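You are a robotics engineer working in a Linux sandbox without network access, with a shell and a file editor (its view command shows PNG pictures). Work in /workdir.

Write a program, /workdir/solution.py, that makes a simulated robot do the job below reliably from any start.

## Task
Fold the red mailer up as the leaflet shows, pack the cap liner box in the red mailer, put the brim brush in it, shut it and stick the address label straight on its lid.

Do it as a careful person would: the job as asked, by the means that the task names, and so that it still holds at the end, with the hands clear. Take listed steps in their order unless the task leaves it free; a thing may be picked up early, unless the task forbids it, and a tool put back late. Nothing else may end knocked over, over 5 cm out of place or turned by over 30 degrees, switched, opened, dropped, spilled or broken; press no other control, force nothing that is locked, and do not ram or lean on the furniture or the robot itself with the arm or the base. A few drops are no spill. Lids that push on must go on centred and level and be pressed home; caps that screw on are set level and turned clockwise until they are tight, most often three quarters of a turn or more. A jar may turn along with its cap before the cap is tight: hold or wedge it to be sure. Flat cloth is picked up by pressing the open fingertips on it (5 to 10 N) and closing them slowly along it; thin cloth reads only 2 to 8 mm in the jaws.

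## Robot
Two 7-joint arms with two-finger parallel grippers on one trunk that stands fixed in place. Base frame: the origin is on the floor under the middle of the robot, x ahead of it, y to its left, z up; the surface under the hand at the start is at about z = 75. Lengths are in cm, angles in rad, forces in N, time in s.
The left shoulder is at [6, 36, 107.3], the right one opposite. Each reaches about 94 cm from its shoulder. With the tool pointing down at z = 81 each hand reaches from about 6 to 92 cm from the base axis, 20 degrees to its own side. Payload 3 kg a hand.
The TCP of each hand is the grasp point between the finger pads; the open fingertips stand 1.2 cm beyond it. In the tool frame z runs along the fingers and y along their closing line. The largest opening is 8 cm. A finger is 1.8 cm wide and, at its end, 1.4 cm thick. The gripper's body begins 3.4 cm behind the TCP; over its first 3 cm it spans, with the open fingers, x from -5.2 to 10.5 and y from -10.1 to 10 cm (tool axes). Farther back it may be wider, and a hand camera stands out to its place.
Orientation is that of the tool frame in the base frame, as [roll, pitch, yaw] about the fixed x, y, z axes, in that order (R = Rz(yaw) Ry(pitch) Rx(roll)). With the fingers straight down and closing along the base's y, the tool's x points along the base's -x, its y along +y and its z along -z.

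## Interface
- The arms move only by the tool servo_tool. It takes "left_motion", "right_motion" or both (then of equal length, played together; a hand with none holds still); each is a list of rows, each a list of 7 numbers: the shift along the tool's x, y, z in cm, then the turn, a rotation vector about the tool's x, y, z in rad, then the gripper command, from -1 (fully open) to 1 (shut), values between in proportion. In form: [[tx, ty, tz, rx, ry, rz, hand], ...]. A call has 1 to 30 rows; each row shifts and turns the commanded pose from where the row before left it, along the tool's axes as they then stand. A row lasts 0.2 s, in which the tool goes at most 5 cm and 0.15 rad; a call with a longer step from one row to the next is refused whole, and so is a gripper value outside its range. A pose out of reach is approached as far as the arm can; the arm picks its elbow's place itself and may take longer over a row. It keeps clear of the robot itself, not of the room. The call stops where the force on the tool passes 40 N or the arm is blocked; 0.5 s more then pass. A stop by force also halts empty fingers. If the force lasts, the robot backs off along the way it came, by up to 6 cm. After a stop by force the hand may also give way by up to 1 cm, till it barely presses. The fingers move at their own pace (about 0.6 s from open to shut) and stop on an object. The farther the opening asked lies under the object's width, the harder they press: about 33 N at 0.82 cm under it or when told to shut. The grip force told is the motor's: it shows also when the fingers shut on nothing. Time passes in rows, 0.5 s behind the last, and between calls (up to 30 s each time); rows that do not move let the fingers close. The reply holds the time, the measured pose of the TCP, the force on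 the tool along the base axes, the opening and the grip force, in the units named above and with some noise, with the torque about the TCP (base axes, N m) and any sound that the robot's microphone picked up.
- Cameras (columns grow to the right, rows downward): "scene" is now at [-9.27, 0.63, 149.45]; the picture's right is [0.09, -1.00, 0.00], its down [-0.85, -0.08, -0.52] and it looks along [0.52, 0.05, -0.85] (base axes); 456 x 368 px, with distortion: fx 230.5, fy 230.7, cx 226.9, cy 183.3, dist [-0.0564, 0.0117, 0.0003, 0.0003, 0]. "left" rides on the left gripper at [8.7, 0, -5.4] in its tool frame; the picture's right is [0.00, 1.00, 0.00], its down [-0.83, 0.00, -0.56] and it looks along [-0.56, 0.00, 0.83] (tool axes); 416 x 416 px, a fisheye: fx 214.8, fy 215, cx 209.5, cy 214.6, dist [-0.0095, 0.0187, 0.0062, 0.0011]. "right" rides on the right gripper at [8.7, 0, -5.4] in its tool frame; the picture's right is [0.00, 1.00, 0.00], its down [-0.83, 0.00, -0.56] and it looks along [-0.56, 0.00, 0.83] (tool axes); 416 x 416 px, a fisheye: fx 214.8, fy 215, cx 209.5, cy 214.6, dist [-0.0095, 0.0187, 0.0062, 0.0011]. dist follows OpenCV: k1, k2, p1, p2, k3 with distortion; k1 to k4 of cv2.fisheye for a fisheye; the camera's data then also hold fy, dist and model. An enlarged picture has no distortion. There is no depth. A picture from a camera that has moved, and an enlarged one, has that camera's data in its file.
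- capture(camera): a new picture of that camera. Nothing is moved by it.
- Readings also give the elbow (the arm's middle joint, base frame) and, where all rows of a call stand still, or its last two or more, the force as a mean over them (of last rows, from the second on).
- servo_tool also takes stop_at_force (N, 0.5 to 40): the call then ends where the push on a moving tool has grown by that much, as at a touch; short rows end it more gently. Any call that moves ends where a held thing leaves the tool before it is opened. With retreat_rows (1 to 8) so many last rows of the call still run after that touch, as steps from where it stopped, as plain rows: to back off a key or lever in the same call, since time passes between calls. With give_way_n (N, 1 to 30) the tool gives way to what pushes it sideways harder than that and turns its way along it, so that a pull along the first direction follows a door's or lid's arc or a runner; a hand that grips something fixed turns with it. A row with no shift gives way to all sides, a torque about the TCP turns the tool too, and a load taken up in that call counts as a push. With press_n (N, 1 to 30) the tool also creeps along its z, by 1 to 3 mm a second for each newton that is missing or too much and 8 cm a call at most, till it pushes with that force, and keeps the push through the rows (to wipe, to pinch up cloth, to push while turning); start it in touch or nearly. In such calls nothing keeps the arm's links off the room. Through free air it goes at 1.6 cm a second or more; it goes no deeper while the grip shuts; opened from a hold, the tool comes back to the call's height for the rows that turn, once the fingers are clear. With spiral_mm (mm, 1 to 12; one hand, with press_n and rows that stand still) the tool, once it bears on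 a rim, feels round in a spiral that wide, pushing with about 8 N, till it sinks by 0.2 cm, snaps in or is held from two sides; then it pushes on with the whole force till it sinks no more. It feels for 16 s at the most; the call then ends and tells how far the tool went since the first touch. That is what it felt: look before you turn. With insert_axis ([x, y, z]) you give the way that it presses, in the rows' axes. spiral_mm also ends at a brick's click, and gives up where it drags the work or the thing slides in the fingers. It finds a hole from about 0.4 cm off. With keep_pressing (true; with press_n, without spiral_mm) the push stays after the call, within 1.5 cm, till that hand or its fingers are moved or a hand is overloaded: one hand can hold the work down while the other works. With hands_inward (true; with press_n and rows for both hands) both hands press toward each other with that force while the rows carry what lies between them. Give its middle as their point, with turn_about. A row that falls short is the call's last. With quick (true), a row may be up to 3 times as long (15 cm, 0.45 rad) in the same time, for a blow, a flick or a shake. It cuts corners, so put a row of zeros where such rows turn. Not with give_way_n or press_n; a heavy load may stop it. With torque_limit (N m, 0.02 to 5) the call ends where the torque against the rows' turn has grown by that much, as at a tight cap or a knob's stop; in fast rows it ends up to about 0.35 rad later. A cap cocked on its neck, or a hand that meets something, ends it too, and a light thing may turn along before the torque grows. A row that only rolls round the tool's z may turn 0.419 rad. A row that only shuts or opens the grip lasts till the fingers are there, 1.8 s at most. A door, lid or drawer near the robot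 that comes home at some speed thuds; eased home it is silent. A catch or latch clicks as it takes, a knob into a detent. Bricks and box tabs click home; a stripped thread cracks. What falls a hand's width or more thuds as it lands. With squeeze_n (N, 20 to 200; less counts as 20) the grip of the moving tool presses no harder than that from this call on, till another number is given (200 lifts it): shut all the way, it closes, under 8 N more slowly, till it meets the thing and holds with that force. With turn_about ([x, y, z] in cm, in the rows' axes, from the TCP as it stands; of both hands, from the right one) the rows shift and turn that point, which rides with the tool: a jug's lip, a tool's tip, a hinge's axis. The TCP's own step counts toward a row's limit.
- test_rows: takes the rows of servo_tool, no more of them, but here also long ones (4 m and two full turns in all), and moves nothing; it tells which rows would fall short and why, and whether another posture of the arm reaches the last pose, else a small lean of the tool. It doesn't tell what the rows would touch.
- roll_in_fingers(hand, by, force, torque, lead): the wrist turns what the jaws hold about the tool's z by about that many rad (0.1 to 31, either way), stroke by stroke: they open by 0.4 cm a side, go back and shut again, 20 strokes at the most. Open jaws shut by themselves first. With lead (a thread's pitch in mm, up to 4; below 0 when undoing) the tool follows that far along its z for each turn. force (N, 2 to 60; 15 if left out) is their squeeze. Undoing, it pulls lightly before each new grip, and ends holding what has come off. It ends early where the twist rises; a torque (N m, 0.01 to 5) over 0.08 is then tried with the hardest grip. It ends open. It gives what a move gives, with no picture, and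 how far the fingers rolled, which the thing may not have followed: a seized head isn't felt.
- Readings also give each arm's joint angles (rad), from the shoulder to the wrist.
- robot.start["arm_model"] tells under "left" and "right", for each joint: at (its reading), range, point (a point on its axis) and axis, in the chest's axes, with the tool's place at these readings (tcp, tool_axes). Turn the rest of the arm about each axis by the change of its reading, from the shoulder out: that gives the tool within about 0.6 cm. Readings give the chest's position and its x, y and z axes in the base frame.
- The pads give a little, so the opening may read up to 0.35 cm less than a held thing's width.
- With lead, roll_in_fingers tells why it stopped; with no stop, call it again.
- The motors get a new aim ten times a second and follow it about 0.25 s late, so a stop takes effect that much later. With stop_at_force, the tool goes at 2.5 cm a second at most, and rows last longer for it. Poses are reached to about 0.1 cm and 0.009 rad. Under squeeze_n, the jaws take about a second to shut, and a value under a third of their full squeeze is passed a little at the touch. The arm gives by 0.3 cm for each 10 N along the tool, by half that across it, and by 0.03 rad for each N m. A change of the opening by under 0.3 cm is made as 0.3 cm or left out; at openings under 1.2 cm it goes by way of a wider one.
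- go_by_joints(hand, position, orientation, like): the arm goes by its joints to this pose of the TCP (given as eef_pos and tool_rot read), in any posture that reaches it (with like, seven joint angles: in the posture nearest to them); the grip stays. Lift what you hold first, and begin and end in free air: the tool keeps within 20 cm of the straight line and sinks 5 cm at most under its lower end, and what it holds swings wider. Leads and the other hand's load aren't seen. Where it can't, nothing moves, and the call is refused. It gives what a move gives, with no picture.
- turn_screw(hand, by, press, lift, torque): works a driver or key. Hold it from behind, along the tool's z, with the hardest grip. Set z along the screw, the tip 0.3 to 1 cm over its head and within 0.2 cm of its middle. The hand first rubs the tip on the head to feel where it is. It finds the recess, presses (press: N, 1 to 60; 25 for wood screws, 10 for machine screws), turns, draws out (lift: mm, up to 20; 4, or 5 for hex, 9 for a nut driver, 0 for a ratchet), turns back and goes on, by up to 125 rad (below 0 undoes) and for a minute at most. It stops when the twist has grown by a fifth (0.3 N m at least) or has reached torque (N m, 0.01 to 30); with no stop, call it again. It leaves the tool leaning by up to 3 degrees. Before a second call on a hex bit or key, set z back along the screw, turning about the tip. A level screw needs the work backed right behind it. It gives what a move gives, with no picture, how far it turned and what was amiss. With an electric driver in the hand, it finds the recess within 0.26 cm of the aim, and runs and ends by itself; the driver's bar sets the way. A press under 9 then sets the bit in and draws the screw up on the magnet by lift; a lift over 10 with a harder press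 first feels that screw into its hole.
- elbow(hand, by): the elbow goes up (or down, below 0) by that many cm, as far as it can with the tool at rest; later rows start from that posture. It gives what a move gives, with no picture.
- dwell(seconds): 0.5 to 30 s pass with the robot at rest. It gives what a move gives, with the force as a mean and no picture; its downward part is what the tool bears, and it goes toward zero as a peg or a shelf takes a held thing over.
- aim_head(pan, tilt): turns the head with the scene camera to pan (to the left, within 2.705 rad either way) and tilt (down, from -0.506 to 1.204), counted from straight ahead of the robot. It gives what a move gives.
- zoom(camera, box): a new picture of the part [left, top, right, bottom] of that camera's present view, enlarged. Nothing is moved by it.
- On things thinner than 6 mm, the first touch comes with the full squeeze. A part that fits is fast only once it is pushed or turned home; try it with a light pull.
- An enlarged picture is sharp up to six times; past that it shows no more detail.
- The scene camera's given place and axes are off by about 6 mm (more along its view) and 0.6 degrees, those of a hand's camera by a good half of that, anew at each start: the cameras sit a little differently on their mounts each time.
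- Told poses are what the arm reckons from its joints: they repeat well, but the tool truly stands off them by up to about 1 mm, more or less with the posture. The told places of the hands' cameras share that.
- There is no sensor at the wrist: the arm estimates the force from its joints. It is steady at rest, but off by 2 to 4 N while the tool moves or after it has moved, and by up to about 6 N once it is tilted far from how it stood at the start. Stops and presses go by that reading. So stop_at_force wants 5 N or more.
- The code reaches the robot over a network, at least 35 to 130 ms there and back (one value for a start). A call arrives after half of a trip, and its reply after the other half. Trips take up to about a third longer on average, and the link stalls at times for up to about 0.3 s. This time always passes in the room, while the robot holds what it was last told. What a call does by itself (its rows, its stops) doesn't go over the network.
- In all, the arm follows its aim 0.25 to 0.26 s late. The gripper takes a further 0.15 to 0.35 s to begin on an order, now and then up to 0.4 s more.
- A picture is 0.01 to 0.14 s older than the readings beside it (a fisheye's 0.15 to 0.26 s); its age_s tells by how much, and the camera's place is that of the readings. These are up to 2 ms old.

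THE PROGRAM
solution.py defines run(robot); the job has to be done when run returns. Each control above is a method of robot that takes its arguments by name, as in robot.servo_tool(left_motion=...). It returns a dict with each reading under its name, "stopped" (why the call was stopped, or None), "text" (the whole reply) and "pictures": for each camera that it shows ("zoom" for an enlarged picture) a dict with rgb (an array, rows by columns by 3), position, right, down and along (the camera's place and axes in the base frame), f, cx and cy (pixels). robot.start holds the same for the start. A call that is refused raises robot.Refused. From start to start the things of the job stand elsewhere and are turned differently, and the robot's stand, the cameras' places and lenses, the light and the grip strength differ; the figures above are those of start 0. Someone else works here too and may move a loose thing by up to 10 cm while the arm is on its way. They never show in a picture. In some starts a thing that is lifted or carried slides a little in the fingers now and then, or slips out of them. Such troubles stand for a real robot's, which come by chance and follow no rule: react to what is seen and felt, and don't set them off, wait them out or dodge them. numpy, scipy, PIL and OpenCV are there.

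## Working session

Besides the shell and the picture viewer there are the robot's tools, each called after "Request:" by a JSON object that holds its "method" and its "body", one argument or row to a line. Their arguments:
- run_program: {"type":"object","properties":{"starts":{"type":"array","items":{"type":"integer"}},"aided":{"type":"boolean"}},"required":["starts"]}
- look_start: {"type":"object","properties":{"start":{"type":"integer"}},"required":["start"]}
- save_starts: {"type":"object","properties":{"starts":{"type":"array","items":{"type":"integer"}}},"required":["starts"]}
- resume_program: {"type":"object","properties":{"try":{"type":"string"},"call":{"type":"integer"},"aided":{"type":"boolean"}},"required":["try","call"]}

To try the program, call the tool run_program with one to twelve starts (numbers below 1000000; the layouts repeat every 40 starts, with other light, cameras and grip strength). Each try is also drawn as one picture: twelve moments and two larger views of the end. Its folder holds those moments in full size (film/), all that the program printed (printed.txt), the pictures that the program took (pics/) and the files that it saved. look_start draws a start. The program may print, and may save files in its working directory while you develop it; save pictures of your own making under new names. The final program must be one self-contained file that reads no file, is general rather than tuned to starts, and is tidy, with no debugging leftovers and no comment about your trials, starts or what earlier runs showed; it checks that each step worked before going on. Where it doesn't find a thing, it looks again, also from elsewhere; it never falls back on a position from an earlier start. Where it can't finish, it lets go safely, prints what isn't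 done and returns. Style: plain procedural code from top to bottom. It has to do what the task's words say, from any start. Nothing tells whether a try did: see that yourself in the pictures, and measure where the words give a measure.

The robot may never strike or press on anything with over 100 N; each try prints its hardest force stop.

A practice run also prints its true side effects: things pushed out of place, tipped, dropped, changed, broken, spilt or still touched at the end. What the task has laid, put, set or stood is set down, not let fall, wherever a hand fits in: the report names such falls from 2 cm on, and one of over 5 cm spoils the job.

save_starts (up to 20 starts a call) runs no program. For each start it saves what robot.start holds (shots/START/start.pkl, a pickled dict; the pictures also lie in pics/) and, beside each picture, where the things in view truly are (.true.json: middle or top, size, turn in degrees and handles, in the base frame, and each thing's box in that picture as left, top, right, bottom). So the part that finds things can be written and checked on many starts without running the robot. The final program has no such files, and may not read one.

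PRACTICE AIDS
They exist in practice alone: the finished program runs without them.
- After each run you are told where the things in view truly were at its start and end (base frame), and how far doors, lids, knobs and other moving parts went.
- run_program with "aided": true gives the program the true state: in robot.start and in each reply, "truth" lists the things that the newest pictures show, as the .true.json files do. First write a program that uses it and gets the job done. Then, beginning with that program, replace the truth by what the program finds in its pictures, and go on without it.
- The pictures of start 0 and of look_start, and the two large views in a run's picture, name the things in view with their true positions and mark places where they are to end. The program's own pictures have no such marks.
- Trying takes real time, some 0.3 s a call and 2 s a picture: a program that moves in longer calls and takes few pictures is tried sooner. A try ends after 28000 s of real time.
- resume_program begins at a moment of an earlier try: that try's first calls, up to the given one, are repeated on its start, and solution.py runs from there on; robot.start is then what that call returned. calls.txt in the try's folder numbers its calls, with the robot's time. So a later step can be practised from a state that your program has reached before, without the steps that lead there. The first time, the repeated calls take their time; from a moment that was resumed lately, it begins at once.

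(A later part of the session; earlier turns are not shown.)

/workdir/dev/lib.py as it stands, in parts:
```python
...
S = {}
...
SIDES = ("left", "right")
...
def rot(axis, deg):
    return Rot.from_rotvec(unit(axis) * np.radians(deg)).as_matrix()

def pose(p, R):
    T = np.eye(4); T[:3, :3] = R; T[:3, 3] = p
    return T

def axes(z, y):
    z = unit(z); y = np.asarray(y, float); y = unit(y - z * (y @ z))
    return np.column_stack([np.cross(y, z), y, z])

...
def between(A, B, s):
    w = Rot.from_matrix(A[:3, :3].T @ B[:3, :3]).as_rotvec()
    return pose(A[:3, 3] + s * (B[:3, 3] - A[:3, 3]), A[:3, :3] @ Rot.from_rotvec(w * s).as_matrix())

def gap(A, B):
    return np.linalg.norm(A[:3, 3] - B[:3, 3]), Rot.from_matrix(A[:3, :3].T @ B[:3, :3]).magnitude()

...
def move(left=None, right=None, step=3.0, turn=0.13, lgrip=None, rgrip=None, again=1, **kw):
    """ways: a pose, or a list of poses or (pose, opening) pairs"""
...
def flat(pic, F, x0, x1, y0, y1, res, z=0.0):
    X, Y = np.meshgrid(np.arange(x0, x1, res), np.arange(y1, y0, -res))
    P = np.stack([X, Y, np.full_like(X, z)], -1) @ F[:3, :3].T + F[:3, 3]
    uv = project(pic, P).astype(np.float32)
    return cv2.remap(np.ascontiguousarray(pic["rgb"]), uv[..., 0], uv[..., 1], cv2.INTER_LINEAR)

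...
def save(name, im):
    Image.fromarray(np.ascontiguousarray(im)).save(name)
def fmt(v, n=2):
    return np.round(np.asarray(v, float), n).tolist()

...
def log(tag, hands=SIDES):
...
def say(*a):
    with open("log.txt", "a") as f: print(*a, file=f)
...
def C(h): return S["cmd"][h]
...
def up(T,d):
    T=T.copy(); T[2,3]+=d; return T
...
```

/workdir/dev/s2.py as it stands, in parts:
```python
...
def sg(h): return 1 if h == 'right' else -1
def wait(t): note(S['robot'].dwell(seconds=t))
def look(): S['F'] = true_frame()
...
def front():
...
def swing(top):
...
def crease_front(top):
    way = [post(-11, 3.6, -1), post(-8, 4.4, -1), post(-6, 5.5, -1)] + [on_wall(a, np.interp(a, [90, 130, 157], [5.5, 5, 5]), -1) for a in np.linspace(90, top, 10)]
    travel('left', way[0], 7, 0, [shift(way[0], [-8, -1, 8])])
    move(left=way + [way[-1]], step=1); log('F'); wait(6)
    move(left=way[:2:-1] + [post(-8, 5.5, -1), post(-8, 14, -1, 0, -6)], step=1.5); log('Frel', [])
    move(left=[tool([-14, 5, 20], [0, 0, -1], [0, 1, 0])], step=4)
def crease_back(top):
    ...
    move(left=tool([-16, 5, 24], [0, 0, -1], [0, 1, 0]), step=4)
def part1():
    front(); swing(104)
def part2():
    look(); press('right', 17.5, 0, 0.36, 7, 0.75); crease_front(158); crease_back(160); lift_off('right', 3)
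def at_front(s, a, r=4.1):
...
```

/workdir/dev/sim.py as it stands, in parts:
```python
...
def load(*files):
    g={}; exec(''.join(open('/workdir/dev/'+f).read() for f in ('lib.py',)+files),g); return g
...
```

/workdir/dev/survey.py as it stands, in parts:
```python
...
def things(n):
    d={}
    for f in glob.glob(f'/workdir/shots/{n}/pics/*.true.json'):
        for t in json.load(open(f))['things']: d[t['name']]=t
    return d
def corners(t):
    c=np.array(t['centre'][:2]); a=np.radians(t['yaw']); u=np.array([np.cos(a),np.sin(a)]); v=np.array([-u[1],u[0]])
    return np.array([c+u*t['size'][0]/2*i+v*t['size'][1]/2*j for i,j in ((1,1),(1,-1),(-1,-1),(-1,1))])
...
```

```bash
cd /workdir/dev; cat > lay.py <<'EOF'
from survey import *
L={}
for n in range(40):
    st=pickle.load(open(f'/workdir/shots/{n}/start.pkl','rb')); d=things(n)
    im=flat(st['pictures']['scene'],pose([0,0,75],np.eye(3)),25,60,-60,-35,0.25).astype(float).mean(2)
    p=np.median(im,0); g=np.abs(np.convolve(p,[1,1,0,-1,-1],'same')); g[:4]=0; g[-4:]=0
    k=np.where(g>0.35*g.max())[0].max(); k=k-4+g[k-4:k+1].argmax()
    l=d['cap liner box']; a=np.radians(l['yaw']); b=dict(centre=[l['centre'][0]-5.5*np.sin(a),l['centre'][1]+5.5*np.cos(a)],size=[15,33],yaw=l['yaw']); c=corners(b); m=d['red mailer']
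    o=np.argsort(-c[:,1])[:2]; e=25+k*.25
    L[n]=dict(edge=e,m=m['centre'],yaw=m['yaw'],board=b,bl=c[:,1].max())
    print(n,'e%.0f'%e,fmt(m['centre'],1),int(m['yaw']),'board',fmt(b['centre'],0),int(b['yaw']),np.round(c[o][np.argsort(c[o][:,0])]).astype(int).tolist())
pickle.dump(L,open('lay.pkl','wb'))
EOF
python3 lay.py | tr -d ',' | sed 's/\.0//g'
```

```text
0 e41 [61 16.4 75.1] -125 board [61 -15] -86 [[44 -9] [77 -6]]
1 e47 [60.9 20.9 75.1] -103 board [68 -10] -74 [[50 -8] [82 1]]
2 e46 [63.2 31 75.1] -79 board [68 -3] -84 [[50 3] [83 7]]
3 e35 [49.7 20.3 75.1] -111 board [58 -9] -84 [[41 -3] [73 0]]
4 e40 [54.1 22.5 75.1] -65 board [58 -12] -90 [[42 -5] [75 -5]]
5 e39 [55.2 20.4 75.1] -86 board [63 -14] -77 [[45 -11] [78 -3]]
6 e41 [59.9 22.1 75.1] -124 board [64 -11] 85 [[48 -2] [81 -5]]
7 e50 [67.1 25.5 75.1] 54 board [73 -8] -82 [[55 -3] [88 2]]
8 e45 [59.4 11 75.1] -77 board [64 -28] -84 [[47 -22] [80 -19]]
9 e46 [62.3 19.3 75.1] -52 board [70 -9] -91 [[53 -1] [86 -2]]
10 e45 [56 16.2 75.1] -65 board [69 -18] -85 [[52 -12] [85 -9]]
11 e50 [62.9 29.5 75.1] -119 board [74 -4] -85 [[57 3] [90 5]]
12 e41 [54.5 14.4 75.1] -91 board [61 -19] -74 [[43 -16] [75 -7]]
13 e45 [55.5 21.4 75.1] -93 board [57 -20] 179 [[50 -4] [65 -4]]
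14 e46 [56.4 24.1 75.1] -64 board [67 -5] -91 [[51 3] [84 2]]
15 e52 [62.4 25.9 75.1] -73 board [72 -7] -80 [[54 -2] [87 4]]
16 e46 [61.6 15 75.1] -87 board [65 -19] -93 [[49 -11] [82 -13]]
17 e39 [58.3 14.5 75.1] -62 board [62 -20] -91 [[46 -12] [79 -13]]
18 e36 [52.1 23.6 75.1] -127 board [54 -10] -87 [[37 -3] [70 -2]]
19 e51 [65.5 15.6 75.1] -86 board [74 -16] -92 [[58 -8] [91 -10]]
20 e44 [56 14.3 75.1] -59 board [68 -18] -91 [[51 -10] [84 -10]]
21 e53 [66.3 10.9 75.1] -62 board [75 -21] -101 [[61 -11] [93 -17]]
22 e33 [48.9 15.1 75.1] -78 board [57 -17] -82 [[40 -11] [73 -7]]
23 e39 [53.1 20.2 75.1] -91 board [59 -15] -93 [[43 -7] [76 -8]]
24 e35 [51.2 18.6 75.1] -74 board [56 -17] -90 [[40 -10] [73 -9]]
25 e40 [54.7 5.4 75.1] -60 board [64 -23] -93 [[48 -15] [81 -16]]
26 e46 [59.1 19.3 75.1] -73 board [69 -13] -84 [[52 -7] [85 -4]]
27 e41 [57.8 26.4 75.1] -100 board [62 -4] -83 [[44 1] [77 5]]
28 e35 [44.8 5.6 75.1] -79 board [56 -28] -94 [[40 -20] [73 -22]]
29 e40 [56.1 30.8 75.1] -79 board [61 -4] -79 [[43 0] [76 6]]
30 e35 [56.1 10.9 75.1] -75 board [59 -21] -80 [[41 -17] [74 -11]]
31 e35 [47.6 28.2 75.1] -74 board [55 -9] -88 [[38 -2] [71 -1]]
32 e42 [57 14.2 75.1] -156 board [62 -20] -72 [[44 -18] [76 -8]]
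33 e50 [63.9 7.2 75.1] -70 board [74 -25] -94 [[58 -16] [91 -19]]
34 e50 [62.5 24.2 75.1] -105 board [71 -11] -85 [[54 -5] [87 -2]]
35 e45 [62.6 17.8 75.1] -126 board [63 -16] -89 [[47 -9] [80 -8]]
36 e47 [56.3 17.3 75.1] -58 board [64 -18] 90 [[47 -10] [80 -10]]
37 e39 [56.9 17.1 75.1] -136 board [63 -17] -101 [[48 -6] [81 -13]]
38 e38 [59.4 13.7 75.1] -111 board [61 -19] -92 [[45 -11] [78 -12]]
39 e59 [53.1 14.1 75.1] -105 board [45 -28] 178 [[38 -11] [53 -12]]
```

```bash
cd /workdir/dev; python3 - <<'EOF'
import pickle,numpy as np
L=pickle.load(open('lay.pkl','rb'))
rows=[]
for n,l in L.items():
    e=35 if n==39 else 50 if l['edge']>50 else int(5*round(l['edge']/5))
    rows.append((l['m'][0],l['m'][1],e,round(l['board']['centre'][0],1),round(l['board']['centre'][1],1),l['board']['yaw']))
open('laytab.py','w').write('LAY = '+repr([tuple(map(float,r)) for r in rows])+'''
def layout():
    m = S['truth']['red mailer']['centre']; r = min(LAY, key=lambda r: np.hypot(r[0]-m[0], r[1]-m[1]))
    S['edge'] = r[2]; S['board'] = pose([r[3], r[4], 75], rot([0, 0, 1], r[5]))
    c = np.array([(S['board'] @ [i*7.5, j*16.5, 0, 1])[:2] for i in (-1, 1) for j in (-1, 1)]); c = c[np.argsort(-c[:, 1])[:2]]; c = c[np.argsort(c[:, 0])]
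    S['bl'] = float(max(np.interp([r[2] + 1, r[2] + 19], c[:, 0], c[:, 1])))
    say('layout', LAY.index(r), 'edge', r[2], 'bl', round(S['bl'], 1))
''')
s=open('s2.py').read()
s+='''
def flat_frame(x, y, yaw=-90): return pose([x, y, 75], rot([0, 0, 1], yaw))
SHOULDER = {'left': np.array([6, 36]), 'right': np.array([6, -36])}
def in_corner(h, F, mid, corner, play=0.4):
    x, y = corner; out = mid[:3, :3].T @ [0, -sg(h), 0]
    k = int(abs(out[1]) > abs(out[0])); cam = np.eye(3)[k]*np.sign(out[k]); half = np.array([0.9, 1.35])[::1 - 2*k]
    p = np.array([x, y]) + np.sign([x, y])*(half + play)
    return F @ pose([*p, 1.2 + S.get('ztip', 0.1)], axes([0, 0, -1], np.cross([0, 0, -1], cam)))
def slide_to(goal):
    for attempt in range(7):
        look(); F = S['F']; e, a = gap(F, goal); log('at', [])
        if abs(F[0, 3] - goal[0, 3]) < 0.9 and e < 1.6 and a < 0.1: return True
        plans = []
        for part in (1, 0.7, 0.5, 0.35, 0.2):
            G = between(F, goal, part); G[:3, 3] = goal[:3, 3]; mid = between(F, G, 0.5)
            for pair in (((-12.55, 5.07), (12.55, -5.07)), ((12.55, 5.07), (-12.55, -5.07)), ((-7.2, 19.9), (12.55, -5.07)), ((7.2, 19.9), (-12.55, -5.07))):
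                for l, r in (pair, pair[::-1]):
                    ways = {h: [in_corner(h, between(F, G, u), mid, c) for u in np.linspace(0, 1, 7)] for h, c in zip(SIDES, (l, r))}
                    far = max(np.linalg.norm(T[:2, 3] - SHOULDER[h]) for h in SIDES for T in ways[h])
                    apart = min(p[1, 3] - q[1, 3] for p, q in zip(*ways.values()))
                    plans.append((part - 0.5*max(far - 77, 0) - 0.1*max(12 - apart, 0) + 0.001*(apart - far) - 0.03*(max(l[1], r[1]) > 10), ways, l, r, part, far, apart))
        best = max(plans, key=lambda p: p[0]); ways = best[1]; say('plan', best[2:5], fmt(best[5:], 0))
        move(**{h: [(up(ways[h][0], 6), 0), (ways[h][0], 0)] for h in SIDES}, step=4, turn=0.148); log('in')
        move(**ways, step=1.2, turn=0.08); log('slid')
        move(**{h: up(C(h), 6) for h in SIDES})
'''
open('s2.py','w').write(s)
EOF
cat > e11.py <<'EOF'
def main():
    layout(); slide_to(flat_frame(S['edge'] + 7.5, S['bl'] + 24))
EOF
./mk s2.py laytab.py e11.py
cat > /workdir/lastn <<'EOF'
#!/bin/bash
# lastn N [grep pattern]
for d in $(ls -d /workdir/runs/* | tail -$1); do echo "== $(basename $d) $(tail -1 $d/calls.txt | cut -c1-14)"; grep -E "${2:-.}" $d/log.txt; done; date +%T
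EOF
chmod +x /workdir/lastn
```

```text
(no output)
```

Request:
{"method": "run_program", "body": {
  "starts": [7,37],
  "aided": true
}}

```text
start 7: the program ran to its end; ended at 26 s after 10 calls; force stops 1, the hardest at 40 N; side effects: cap box was pushed out of place; picture: runs/056_start7/film.png
truly, at the start (base frame, cm): red mailer middle [67.1, 25.5, 75.1], turned 54.0 degrees; cap liner box middle [67.4, -8.7, 76.6], turned -82.0 degrees; red mailer inside top [66.7, 25.7, 75.3], turned 54.0 degrees; brim brush middle [60.0, -9.7, 76.7], turned -82.0 degrees; address label middle [78.3, -7.2, 83.3], turned -82.0 degrees; parcel board middle [72.8, -7.9, 75.4], turned -82.0 degrees; cap brush middle [80.9, -32.8, 76.6], turned -62.0 degrees; label feeder middle [82.4, -6.6, 79.5], turned -82.0 degrees; red mailer left lid wing middle [48.8, 27.1, 75.1], turned to 0.0 degrees (shut 90.0, open 0.0); red mailer left back ear middle [54.8, 21.9, 75.1], turned to 0.0 degrees (shut 90.0, open 0.0); red mailer lid middle [54.3, 34.8, 75.1], turned to -0.0 degrees (shut 90.0, open 0.0); red mailer back wall middle [60.6, 30.2, 75.1], turned to -0.0 degrees (shut 90.0, open 0.0); red mailer left outer wall middle [60.3, 16.3, 75.1], turned to -0.0 degrees (shut 90.0, open 0.0); red mailer left wall top middle [58.4, 13.5, 75.1], turned to -0.0 degrees (shut 90.0, open 0.0); red mailer tuck flap middle [48.3, 39.1, 75.1], turned to -0.0 degrees (shut 90.0, open 0.0); red mailer left inner wall middle [56.4, 10.9, 75.1], turned to -0.0 degrees (shut 90.0, open 0.0)
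truly, at the end (base frame, cm): red mailer middle [57.8, 23.0, 75.2], turned -86.0 degrees; cap liner box middle [67.4, -8.7, 76.6], turned -82.0 degrees; red mailer inside top [58.2, 23.1, 75.3], turned -86.0 degrees; brim brush middle [60.0, -9.7, 76.7], turned -82.0 degrees; address label middle [78.3, -7.2, 83.3], turned -82.0 degrees; red mailer right front ear middle [50.7, 12.4, 75.2], turned to 1.1 degrees (shut 90.0, open 0.0); red mailer left back ear middle [64.9, 33.7, 75.2], turned to 1.4 degrees (shut 90.0, open 0.0); red mailer left wall top middle [56.8, 37.8, 75.2], turned to -0.0 degrees (shut 90.0, open 0.0); red mailer left outer wall middle [57.1, 34.4, 75.2], turned to 0.1 degrees (shut 90.0, open 0.0); red mailer right wall top middle [58.8, 8.3, 75.2], turned to 0.1 degrees (shut 90.0, open 0.0); red mailer right outer wall middle [58.5, 11.7, 75.2], turned to 0.2 degrees (shut 90.0, open 0.0); red mailer left inner wall middle [56.6, 41.1, 75.2], turned to -0.0 degrees (shut 90.0, open 0.0); red mailer right inner wall middle [59.0, 5.0, 75.2], turned to 0.1 degrees (shut 90.0, open 0.0); red mailer left lid wing middle [72.9, 33.5, 75.2], turned to 1.3 degrees (shut 90.0, open 0.0); red mailer front wall middle [49.9, 22.5, 75.2], turned to 0.1 degrees (shut 90.0, open 0.0); red mailer back wall middle [65.8, 23.6, 75.2], turned to -0.1 degrees (shut 90.0, open 0.0)
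truly, parts that move: red mailer left lid wing turns from 90 (shut) to 0 (open) degrees: 0 at the start, 0 to 1.4 on the way, 1.3 at the end; red mailer left back ear turns from 90 (shut) to 0 (open) degrees: 0 at the start, 0 to 1.4 on the way, 1.4 at the end; red mailer lid turns from 90 (shut) to 0 (open) degrees: -0 at the start, -0.1 to -0 on the way, -0 at the end; red mailer back wall turns from 90 (shut) to 0 (open) degrees: -0 at the start, -0.2 to -0 on the way, -0.1 at the end; red mailer left outer wall turns from 90 (shut) to 0 (open) degrees: -0 at the start, -0.5 to 0.1 on the way, 0.1 at the end; red mailer left wall top turns from 90 (shut) to 0 (open) degrees: -0 at the start, -0 to -0 on the way, -0 at the end; red mailer tuck flap turns from 90 (shut) to 0 (open) degrees: -0 at the start, -0 to 0.1 on the way, 0.1 at the end; red mailer left inner wall turns from 90 (shut) to 0 (open) degrees: -0 at the start, -0 to -0 on the way, -0 at the end

start 37: the program ran to its end; ended at 19 s after 8 calls; force stops 2, the hardest at 40 N; side effects: none; picture: runs/056_start37/film.png
truly, at the start (base frame, cm): red mailer middle [56.9, 17.1, 75.1], turned -136.0 degrees; cap liner box middle [57.5, -15.7, 76.6], turned -101.0 degrees; red mailer inside top [57.2, 16.8, 75.3], turned -136.0 degrees; brim brush middle [50.1, -14.3, 76.7], turned -101.0 degrees; address label middle [68.3, -17.7, 83.3], turned -101.0 degrees; red mailer front wall middle [51.4, 22.8, 75.1], turned to 0.0 degrees (shut 90.0, open 0.0); red mailer right front ear middle [44.2, 15.6, 75.1], turned to -0.0 degrees (shut 90.0, open 0.0); red mailer right outer wall middle [48.7, 9.2, 75.1], turned to -0.0 degrees (shut 90.0, open 0.0); red mailer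 right wall top middle [46.3, 6.8, 75.1], turned to -0.0 degrees (shut 90.0, open 0.0); red mailer left front ear middle [58.7, 29.8, 75.1], turned to -0.0 degrees (shut 90.0, open 0.0); red mailer right inner wall middle [44.0, 4.5, 75.1], turned to -0.0 degrees (shut 90.0, open 0.0); red mailer back wall middle [62.5, 11.4, 75.1], turned to -0.0 degrees (shut 90.0, open 0.0); red mailer right back ear middle [55.1, 4.5, 75.1], turned to 0.0 degrees (shut 90.0, open 0.0); red mailer left outer wall middle [65.1, 25.1, 75.1], turned to -0.0 degrees (shut 90.0, open 0.0); red mailer left wall top middle [67.5, 27.4, 75.1], turned to -0.0 degrees (shut 90.0, open 0.0); red mailer left back ear middle [69.6, 18.6, 75.1], turned to 0.0 degrees (shut 90.0, open 0.0)
truly, at the end (base frame, cm): red mailer middle [47.8, 17.5, 75.2], turned -90.0 degrees; cap liner box middle [57.5, -15.7, 76.6], turned -101.0 degrees; red mailer inside top [48.2, 17.5, 75.3], turned -90.0 degrees; brim brush middle [50.1, -14.3, 76.7], turned -101.0 degrees; address label middle [68.3, -17.7, 83.3], turned -101.0 degrees; red mailer right front ear middle [40.0, 7.4, 75.2], turned to 0.0 degrees (shut 90.0, open 0.0); red mailer left back ear middle [55.6, 27.6, 75.2], turned to 0.0 degrees (shut 90.0, open 0.0); red mailer left wall top middle [47.8, 32.3, 75.2], turned to 0.0 degrees (shut 90.0, open 0.0); red mailer left outer wall middle [47.8, 28.9, 75.2], turned to -0.0 degrees (shut 90.0, open 0.0); red mailer right wall top middle [47.8, 2.7, 75.2], turned to -0.1 degrees (shut 90.0, open 0.0); red mailer right outer wall middle [47.8, 6.1, 75.2], turned to 0.1 degrees (shut 90.0, open 0.0); red mailer left inner wall middle [47.8, 35.6, 75.2], turned to -0.0 degrees (shut 90.0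, open 0.0); red mailer right inner wall middle [47.8, -0.6, 75.2], turned to -0.0 degrees (shut 90.0, open 0.0); red mailer left lid wing middle [63.5, 26.9, 75.2], turned to 0.0 degrees (shut 90.0, open 0.0); red mailer front wall middle [39.9, 17.5, 75.1], turned to -0.0 degrees (shut 90.0, open 0.0); red mailer back wall middle [55.7, 17.5, 75.2], turned to -0.0 degrees (shut 90.0, open 0.0)
truly, parts that move: red mailer front wall turns from 90 (shut) to 0 (open) degrees: 0 at the start, 0 to 0 on the way, -0 at the end; red mailer right front ear turns from 90 (shut) to 0 (open) degrees: -0 at the start, -0 to -0 on the way, 0 at the end; red mailer right outer wall turns from 90 (shut) to 0 (open) degrees: -0 at the start, -0 to 0.1 on the way, 0.1 at the end; red mailer right wall top turns from 90 (shut) to 0 (open) degrees: -0 at the start, -0.1 to -0 on the way, -0.1 at the end; red mailer left front ear turns from 90 (shut) to 0 (open) degrees: -0 at the start, -0 to 1.3 on the way, 1.3 at the end; red mailer right inner wall turns from 90 (shut) to 0 (open) degrees: -0 at the start, -0 to -0 on the way, -0 at the end; red mailer back wall turns from 90 (shut) to 0 (open) degrees: -0 at the start, -0 to -0 on the way, -0 at the end; red mailer right back ear turns from 90 (shut) to 0 (open) degrees: 0 at the start, 0 to 1.4 on the way, 1.4 at the end
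```

```bash
/workdir/lastn 2 | sed -E 's/ w0.0[0-9]*//g; s/t=[0-9.]* //'
```

```text
== 056_start37 8 18.6 s servo
layout 37 edge 40.0 bl -6.2
[at] @[56.9, 17.1, 75.1] -136.0 t0 
plan ((-12.55, -5.07), (12.55, 5.07), 1) [63.0, 28.0]
  stopped: stopped in row 19 (left hand): the force on the tool passed its limit at 40 4.8
[in] L tip[-13.88, -6.82, 0.19] f[-0.6, 0.3, 1.6] R tip[13.86, 6.76, 0.09] f[0.8, 0.4, 0.9] @[57.0, 17.0, 75.2] -136.0 t0 
[slid] L tip[1.53, -21.77, 0.13] f[-2.6, -2.5, 1.8] R tip[11.05, 7.58, 0.13] f[1.8, 2.7, -0.4] @[48.5, 17.8, 75.2] -94.0 t0 
[at] @[48.5, 17.8, 75.2] -94.0 t0 LFe=1 RBe=1
plan ((-12.55, 5.07), (12.55, -5.07), 1) [53.0, 27.0]
  stopped: stopped in row 6 (right hand): the force on the tool passed its limit at 40 14.1
[in] L tip[-13.87, 6.79, 0.0] f[-1.0, 0.1, 1.5] R tip[13.85, -6.86, 0.1] f[1.3, -0.4, 1.8] @[48.5, 17.8, 75.2] -94.0 t0 
[slid] L tip[-14.22, 4.85, 0.09] f[-0.7, -0.3, 0.9] R tip[14.27, -6.79, 0.11] f[0.3, -0.2, 0.0] @[47.8, 17.5, 75.2] -90.0 t0 
[at] @[47.8, 17.5, 75.2] -90.0 t0 
== 056_start7 10 25.6 s serv
layout 7 edge 50.0 bl -0.9
[at] @[67.1, 25.5, 75.1] 54.0 t0 
plan ((7.2, 19.9), (-12.55, -5.07), 0.5) [74.0, 19.0]
  stopped: stopped in row 19 (left hand): the force on the tool passed its limit at 40 4.8
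[in] L tip[8.87, 21.24, 0.18] f[0.9, -0.1, -0.2] R tip[-14.34, -6.43, 0.11] f[-0.9, -0.3, -1.1] @[67.0, 25.4, 75.2] 54.0 t0 
[slid] L tip[15.35, 4.44, 0.19] f[1.6, 0.8, -0.8] R tip[-18.06, 18.0, 0.09] f[-2.5, 0.7, 1.0] @[57.7, 23.5, 75.2] -14.0 t0 
[at] @[57.7, 23.5, 75.2] -14.0 t0 
plan ((7.2, 19.9), (-12.55, -5.07), 0.2) [70.0, 13.0]
  drift left [0.1, -0.05, 0.2] 0.004 f2 t=13.7
[in] L tip[9.05, 21.18, 0.3] f[0.7, 0.4, 1.4] R tip[-14.2, -6.44, 0.05] f[0.1, -2.2, 2.3] @[57.7, 23.5, 75.2] -14.0 t0 
[slid] L tip[14.0, 17.62, 0.02] f[0.2, 0.9, -0.4] R tip[-15.59, -2.87, 0.09] f[0.0, -3.4, 0.0] @[57.3, 23.9, 75.2] -25.0 t0 Lo=-0
  drift left [-0.12, 0.0, -0.18] 0.004 f0 t=16.7
[at] @[57.2, 23.8, 75.2] -25.0 t0 Lo=-0
plan ((-12.55, 5.07), (12.55, -5.07), 1) [77.0, 24.0]
[in] L tip[-13.85, 6.78, 0.1] f[1.0, -0.2, -0.1] R tip[13.88, -6.92, 0.04] f[0.3, -1.8, -0.5] @[57.2, 23.8, 75.2] -25.0 t0 Lw=1 Lo=-0
[slid] L tip[0.92, 14.93, 0.14] f[0.1, 1.3, 0.6] R tip[0.32, -16.02, 0.09] f[0.5, -3.7, -0.2] @[57.9, 23.1, 75.2] -86.0 t0 Lw=1 RFe=1 LBe=1
[at] @[57.8, 23.0, 75.2] -86.0 t0 Lw=1 RFe=1 LBe=1
07:28:03
```

```bash
cd /workdir/runs/056_start7; ls film; python3 -c "
from PIL import Image;import glob
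f=sorted(glob.glob('film/*'));print(len(f))
ims=[Image.open(f[i]) for i in (0,2,3,5,8,11)]; w,h=ims[0].size; print(w,h)
o=Image.new('RGB',(1260,600))
for i,m in enumerate(ims): o.paste(m.crop((int(w*.05),int(h*.12),int(w*.7),int(h*.7))).resize((420,300)),(i%3*420,i//3*300))
o.point(lambda v:min(255,v*1.5)).save('/workdir/shots.jpg')"
```

```text
00_0s.png
01_0s.png
02_6s.png
03_6s.png
04_11s.png
05_11s.png
06_17s.png
07_17s.png
08_25s.png
09_25s.png
10_26s.png
11_26s.png
12
640 400
```

View /workdir/shots.jpg

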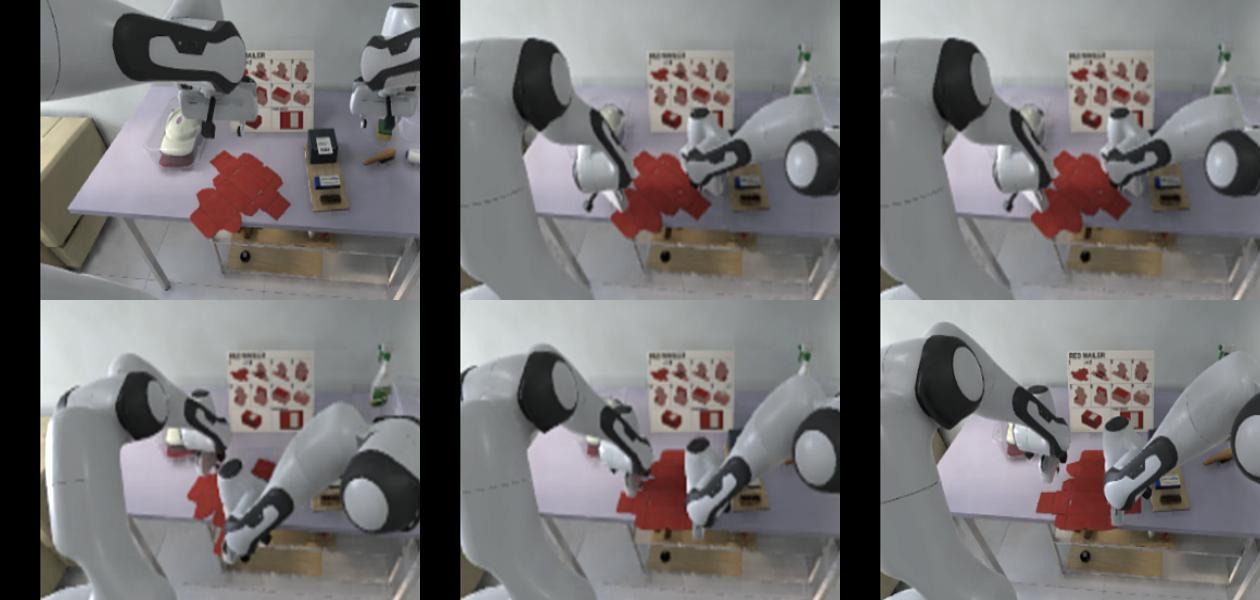

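```bash
cd /workdir/dev; python3 - <<'EOF'
s=open('s2.py').read()
s=s.replace("""                    plans.append((part - 0.5*max(far - 77, 0)""","""                    tips = np.array([(T @ [*p, 0, 1])[:2] for T in ways['left'] for p in ((11.5, 0), (0, 10.5), (0, -10.5))])
                    over = max(np.minimum(tips[:, 0] - S['edge'] - 16, tips[:, 1] - S['bl'] - 47).max(), 0)
                    plans.append((part - 0.2*over - 0.5*max(far - 77, 0)""")
s=s.replace("""move(**{h: [(up(ways[h][0], 6), 0), (ways[h][0], 0)] for h in SIDES}, step=4, turn=0.148); log('in')""","""move(**{h: [(up(ways[h][0], d), 0) for d in (8, 1.5, 0.7, 0.35, 0.15, 0)] for h in SIDES}, step=4, turn=0.148)""")
s=s.replace("; log('slid')\n        move(**{h: up(C(h), 6)","\n        move(**{h: up(C(h), 6)")
s=s.replace("crease_front(158); crease_back(160)","crease_front(149); crease_back(149)")
s=s.replace("def part1():\n    front(); swing(104)","def part1():\n    slide_to(flat_frame(S['edge'] + 7.5, S['bl'] + 24)); front(); swing(104)")
open('s2.py','w').write(s)
EOF
cat > e11.py <<'EOF'
def main():
    layout(); part1(); part2(); wait(3); log('rest', [])
EOF
./mk s2.py laytab.py e11.py
```

```text
(no output)
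```

Request:
{"method": "run_program", "body": {
  "starts": [3,7,20],
  "aided": true
}}

```text
start 3: the program ran to its end; ended at 111 s after 38 calls; force stops 0; side effects: none; picture: runs/057_start3/film.png
truly, at the start (base frame, cm): red mailer middle [49.7, 20.3, 75.1], turned -111.0 degrees; cap liner box middle [52.3, -9.6, 76.6], turned -84.0 degrees; red mailer inside top [50.1, 20.2, 75.3], turned -111.0 degrees; brim brush middle [44.9, -10.5, 76.7], turned -84.0 degrees; address label middle [63.3, -8.4, 83.3], turned -84.0 degrees; red mailer left outer wall middle [53.9, 30.9, 75.1], turned to -0.0 degrees (shut 90.0, open 0.0); cap brush middle [65.9, -32.8, 76.6], turned -62.0 degrees; red mailer left wall top middle [55.2, 34.1, 75.1], turned to -0.0 degrees (shut 90.0, open 0.0); red mailer left back ear middle [60.7, 26.9, 75.1], turned to 0.0 degrees (shut 90.0, open 0.0); red mailer left front ear middle [46.2, 32.6, 75.1], turned to -0.0 degrees (shut 90.0, open 0.0); red mailer left inner wall middle [56.4, 37.1, 75.1], turned to -0.0 degrees (shut 90.0, open 0.0); red mailer back wall middle [57.2, 17.4, 75.1], turned to -0.0 degrees (shut 90.0, open 0.0); label feeder middle [67.3, -8.0, 79.5], turned -84.0 degrees; red mailer front wall middle [42.4, 23.2, 75.1], turned to 0.0 degrees (shut 90.0, open 0.0); red mailer left lid wing middle [67.8, 23.3, 75.1], turned to 0.0 degrees (shut 90.0, open 0.0); parcel board middle [57.8, -9.0, 75.4], turned -84.0 degrees
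truly, at the end (base frame, cm): red mailer middle [44.0, 20.8, 75.2], turned -98.0 degrees; cap liner box middle [52.3, -9.6, 76.6], turned -84.0 degrees; red mailer inside top [44.4, 20.8, 75.3], turned -98.0 degrees; brim brush middle [44.9, -10.5, 76.7], turned -84.0 degrees; address label middle [63.3, -8.4, 83.3], turned -84.0 degrees; red mailer right inner wall middle [41.6, 2.9, 75.1], turned to 0.1 degrees (shut 90.0, open 0.0); red mailer right wall top middle [42.0, 6.2, 75.2], turned to 0.0 degrees (shut 90.0, open 0.0); red mailer right outer wall middle [42.5, 9.5, 75.2], turned to -0.1 degrees (shut 90.0, open 0.0); red mailer right front ear middle [37.1, 11.5, 78.0], turned to -8.1 degrees (shut 90.0, open 0.0); red mailer right back ear middle [48.2, 10.1, 78.0], turned to -12.1 degrees (shut 90.0, open 0.0); red mailer right lid wing middle [48.4, 10.8, 85.9], turned to 0.2 degrees (shut 90.0, open 0.0); red mailer left lid wing middle [50.9, 29.4, 85.9], turned to 0.4 degrees (shut 90.0, open 0.0); red mailer tuck flap middle [50.0, 20.0, 93.4], turned to 0.5 degrees (shut 90.0, open 0.0); red mailer front wall middle [38.7, 21.5, 78.1], turned to 81.9 degrees (shut 90.0, open 0.0); red mailer back wall middle [49.1, 20.1, 78.2], turned to 84.8 degrees (shut 90.0, open 0.0); red mailer lid middle [49.6, 20.1, 86.0], turned to 2.2 degrees (shut 90.0, open 0.0)
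truly, parts that move: red mailer left outer wall turns from 90 (shut) to 0 (open) degrees: -0 at the start, -6.6 to 0.9 on the way, 0 at the end; red mailer left wall top turns from 90 (shut) to 0 (open) degrees: -0 at the start, -0 to -0 on the way, 0 at the end; red mailer left back ear turns from 90 (shut) to 0 (open) degrees: 0 at the start, -28.8 to 1.4 on the way, -28.8 at the end; red mailer left front ear turns from 90 (shut) to 0 (open) degrees: -0 at the start, -21 to 1.4 on the way, -8.1 at the end; red mailer left inner wall turns from 90 (shut) to 0 (open) degrees: -0 at the start, -0 to -0 on the way, 0 at the end; red mailer back wall turns from 90 (shut) to 0 (open) degrees: -0 at the start, -0 to 148.8 on the way, 84.8 at the end; red mailer front wall turns from 90 (shut) to 0 (open) degrees: 0 at the start, 0 to 145.8 on the way, 81.9 at the end; red mailer left lid wing turns from 90 (shut) to 0 (open) degrees: 0 at the start, 0 to 1.3 on the way, 0.4 at the end

start 7: the program ran to its end; ended at 131 s after 48 calls; force stops 1, the hardest at 40 N; side effects: none; picture: runs/057_start7/film.png
truly, at the start (base frame, cm): red mailer middle [67.1, 25.5, 75.1], turned 54.0 degrees; cap liner box middle [67.4, -8.7, 76.6], turned -82.0 degrees; red mailer inside top [66.7, 25.7, 75.3], turned 54.0 degrees; brim brush middle [60.0, -9.7, 76.7], turned -82.0 degrees; address label middle [78.3, -7.2, 83.3], turned -82.0 degrees; parcel board middle [72.8, -7.9, 75.4], turned -82.0 degrees; cap brush middle [80.9, -32.8, 76.6], turned -62.0 degrees; label feeder middle [82.4, -6.6, 79.5], turned -82.0 degrees; red mailer left lid wing middle [48.8, 27.1, 75.1], turned to 0.0 degrees (shut 90.0, open 0.0); red mailer left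 back ear middle [54.8, 21.9, 75.1], turned to 0.0 degrees (shut 90.0, open 0.0); red mailer lid middle [54.3, 34.8, 75.1], turned to -0.0 degrees (shut 90.0, open 0.0); red mailer back wall middle [60.6, 30.2, 75.1], turned to -0.0 degrees (shut 90.0, open 0.0); red mailer left outer wall middle [60.3, 16.3, 75.1], turned to -0.0 degrees (shut 90.0, open 0.0); red mailer left wall top middle [58.4, 13.5, 75.1], turned to -0.0 degrees (shut 90.0, open 0.0); red mailer tuck flap middle [48.3, 39.1, 75.1], turned to -0.0 degrees (shut 90.0, open 0.0); red mailer left inner wall middle [56.4, 10.9, 75.1], turned to -0.0 degrees (shut 90.0, open 0.0)
truly, at the end (base frame, cm): red mailer middle [58.8, 23.1, 75.2], turned -88.0 degrees; cap liner box middle [67.4, -8.7, 76.6], turned -82.0 degrees; red mailer inside top [59.2, 23.1, 75.3], turned -88.0 degrees; brim brush middle [60.0, -9.7, 76.7], turned -82.0 degrees; address label middle [78.3, -7.2, 83.3], turned -82.0 degrees; red mailer right inner wall middle [59.3, 5.0, 75.2], turned to 0.1 degrees (shut 90.0, open 0.0); red mailer right wall top middle [59.2, 8.3, 75.2], turned to -0.1 degrees (shut 90.0, open 0.0); red mailer right outer wall middle [59.1, 11.7, 75.2], turned to 0.0 degrees (shut 90.0, open 0.0); red mailer right front ear middle [53.8, 12.8, 78.0], turned to -3.6 degrees (shut 90.0, open 0.0); red mailer right back ear middle [66.6, 13.2, 76.5], turned to 0.1 degrees (shut 90.0, open 0.0); red mailer right lid wing middle [73.6, 14.1, 80.0], turned to 0.1 degrees (shut 90.0, open 0.0); red mailer front wall middle [53.6, 22.9, 78.2], turned to 84.2 degrees (shut 90.0, open 0.0); parcel board middle [72.8, -7.9, 75.4], turned -82.0 degrees; red mailer back wall middle [66.4, 23.3, 76.5], turned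 to 26.8 degrees (shut 90.0, open 0.0); red mailer lid middle [73.4, 23.5, 80.0], turned to -0.3 degrees (shut 90.0, open 0.0); red mailer left lid wing middle [73.1, 32.9, 80.0], turned to -0.3 degrees (shut 90.0, open 0.0)
truly, parts that move: red mailer left lid wing turns from 90 (shut) to 0 (open) degrees: 0 at the start, -0.3 to 1.4 on the way, -0.3 at the end; red mailer left back ear turns from 90 (shut) to 0 (open) degrees: 0 at the start, 0 to 1.4 on the way, 1.3 at the end; red mailer lid turns from 90 (shut) to 0 (open) degrees: -0 at the start, -0.3 to 3.9 on the way, -0.3 at the end; red mailer back wall turns from 90 (shut) to 0 (open) degrees: -0 at the start, -0 to 70.2 on the way, 26.8 at the end; red mailer left outer wall turns from 90 (shut) to 0 (open) degrees: -0 at the start, -1 to 0.8 on the way, 0 at the end; red mailer left wall top turns from 90 (shut) to 0 (open) degrees: -0 at the start, -0 to -0 on the way, 0 at the end; red mailer tuck flap turns from 90 (shut) to 0 (open) degrees: -0 at the start, -0 to 0.7 on the way, 0.6 at the end; red mailer left inner wall turns from 90 (shut) to 0 (open) degrees: -0 at the start, -0 to -0 on the way, -0 at the end

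start 20: the program ran to its end; ended at 107 s after 38 calls; force stops 0; side effects: none; picture: runs/057_start20/film.png
truly, at the start (base frame, cm): red mailer middle [56.0, 14.3, 75.1], turned -59.0 degrees; cap liner box middle [62.1, -17.6, 76.6], turned -91.0 degrees; red mailer inside top [56.3, 14.5, 75.3], turned -59.0 degrees; brim brush middle [54.6, -17.5, 76.7], turned -91.0 degrees; address label middle [73.2, -17.7, 83.3], turned -91.0 degrees; red mailer left outer wall middle [50.0, 24.1, 75.1], turned to -0.0 degrees (shut 90.0, open 0.0); red mailer left wall top middle [48.3, 27.0, 75.1], turned to -0.0 degrees (shut 90.0, open 0.0); red mailer left back ear middle [57.4, 27.0, 75.1], turned to 0.0 degrees (shut 90.0, open 0.0); red mailer left front ear middle [44.0, 18.9, 75.1], turned to -0.0 degrees (shut 90.0, open 0.0); red mailer back wall middle [62.8, 18.5, 75.1], turned to -0.0 degrees (shut 90.0, open 0.0); red mailer left inner wall middle [46.6, 29.8, 75.1], turned to -0.0 degrees (shut 90.0, open 0.0); red mailer front wall middle [49.2, 10.2, 75.1], turned to 0.0 degrees (shut 90.0, open 0.0); red mailer left lid wing middle [64.5, 30.5, 75.1], turned to 0.0 degrees (shut 90.0, open 0.0); red mailer lid middle [69.4, 22.5, 75.1], turned to -0.0 degrees (shut 90.0, open 0.0); red mailer right outer wall middle [61.9, 4.6, 75.1], turned to -0.0 degrees (shut 90.0, open 0.0); red mailer right back ear middle [67.9, 9.7, 75.1], turned to 0.0 degrees (shut 90.0, open 0.0)
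truly, at the end (base frame, cm): red mailer middle [54.3, 14.1, 78.4], turned -99.0 degrees; cap liner box middle [62.1, -17.6, 76.6], turned -91.0 degrees; red mailer inside top [54.6, 14.0, 78.2], turned -99.0 degrees; brim brush middle [54.6, -17.5, 76.7], turned -91.0 degrees; address label middle [73.2, -17.7, 83.3], turned -91.0 degrees; red mailer right inner wall middle [51.3, -3.7, 78.3], turned to 0.7 degrees (shut 90.0, open 0.0); red mailer right wall top middle [51.8, -0.5, 78.4], turned to -1.5 degrees (shut 90.0, open 0.0); red mailer right outer wall middle [52.4, 2.9, 78.4], turned to -0.2 degrees (shut 90.0, open 0.0); red mailer right front ear middle [48.8, 4.8, 84.5], turned to 1.2 degrees (shut 90.0, open 0.0); red mailer right back ear middle [59.2, 3.0, 75.2], turned to 0.3 degrees (shut 90.0, open 0.0); red mailer left front ear middle [51.9, 24.8, 84.4], turned to -3.4 degrees (shut 90.0, open 0.0); red mailer right lid wing middle [67.1, 2.5, 75.2], turned to 0.0 degrees (shut 90.0, open 0.0); red mailer front wall middle [50.4, 14.8, 84.6], turned to 45.6 degrees (shut 90.0, open 0.0); red mailer back wall middle [61.0, 13.0, 75.2], turned to 40.1 degrees (shut 90.0, open 0.0); red mailer left wall top middle [56.7, 28.7, 78.4], turned to -0.0 degrees (shut 90.0, open 0.0); red mailer left inner wall middle [57.3, 31.9, 78.5], turned to -0.0 degrees (shut 90.0, open 0.0)
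truly, parts that move: red mailer left outer wall turns from 90 (shut) to 0 (open) degrees: -0 at the start, -0 to 3.5 on the way, 3.5 at the end; red mailer left wall top turns from 90 (shut) to 0 (open) degrees: -0 at the start, -0 to -0 on the way, -0 at the end; red mailer left back ear turns from 90 (shut) to 0 (open) degrees: 0 at the start, 0 to 1.4 on the way, 1.3 at the end; red mailer left front ear turns from 90 (shut) to 0 (open) degrees: -0 at the start, -7.8 to 1.3 on the way, -3.4 at the end; red mailer back wall turns from 90 (shut) to 0 (open) degrees: -0 at the start, -0 to 88.9 on the way, 40.1 at the end; red mailer left inner wall turns from 90 (shut) to 0 (open) degrees: -0 at the start, -0 to -0 on the way, -0 at the end; red mailer front wall turns from 90 (shut) to 0 (open) degrees: 0 at the start, 0 to 106.6 on the way, 45.6 at the end; red mailer left lid wing turns from 90 (shut) to 0 (open) degrees: 0 at the start, 0 to 1.3 on the way, 0.3 at the end
```

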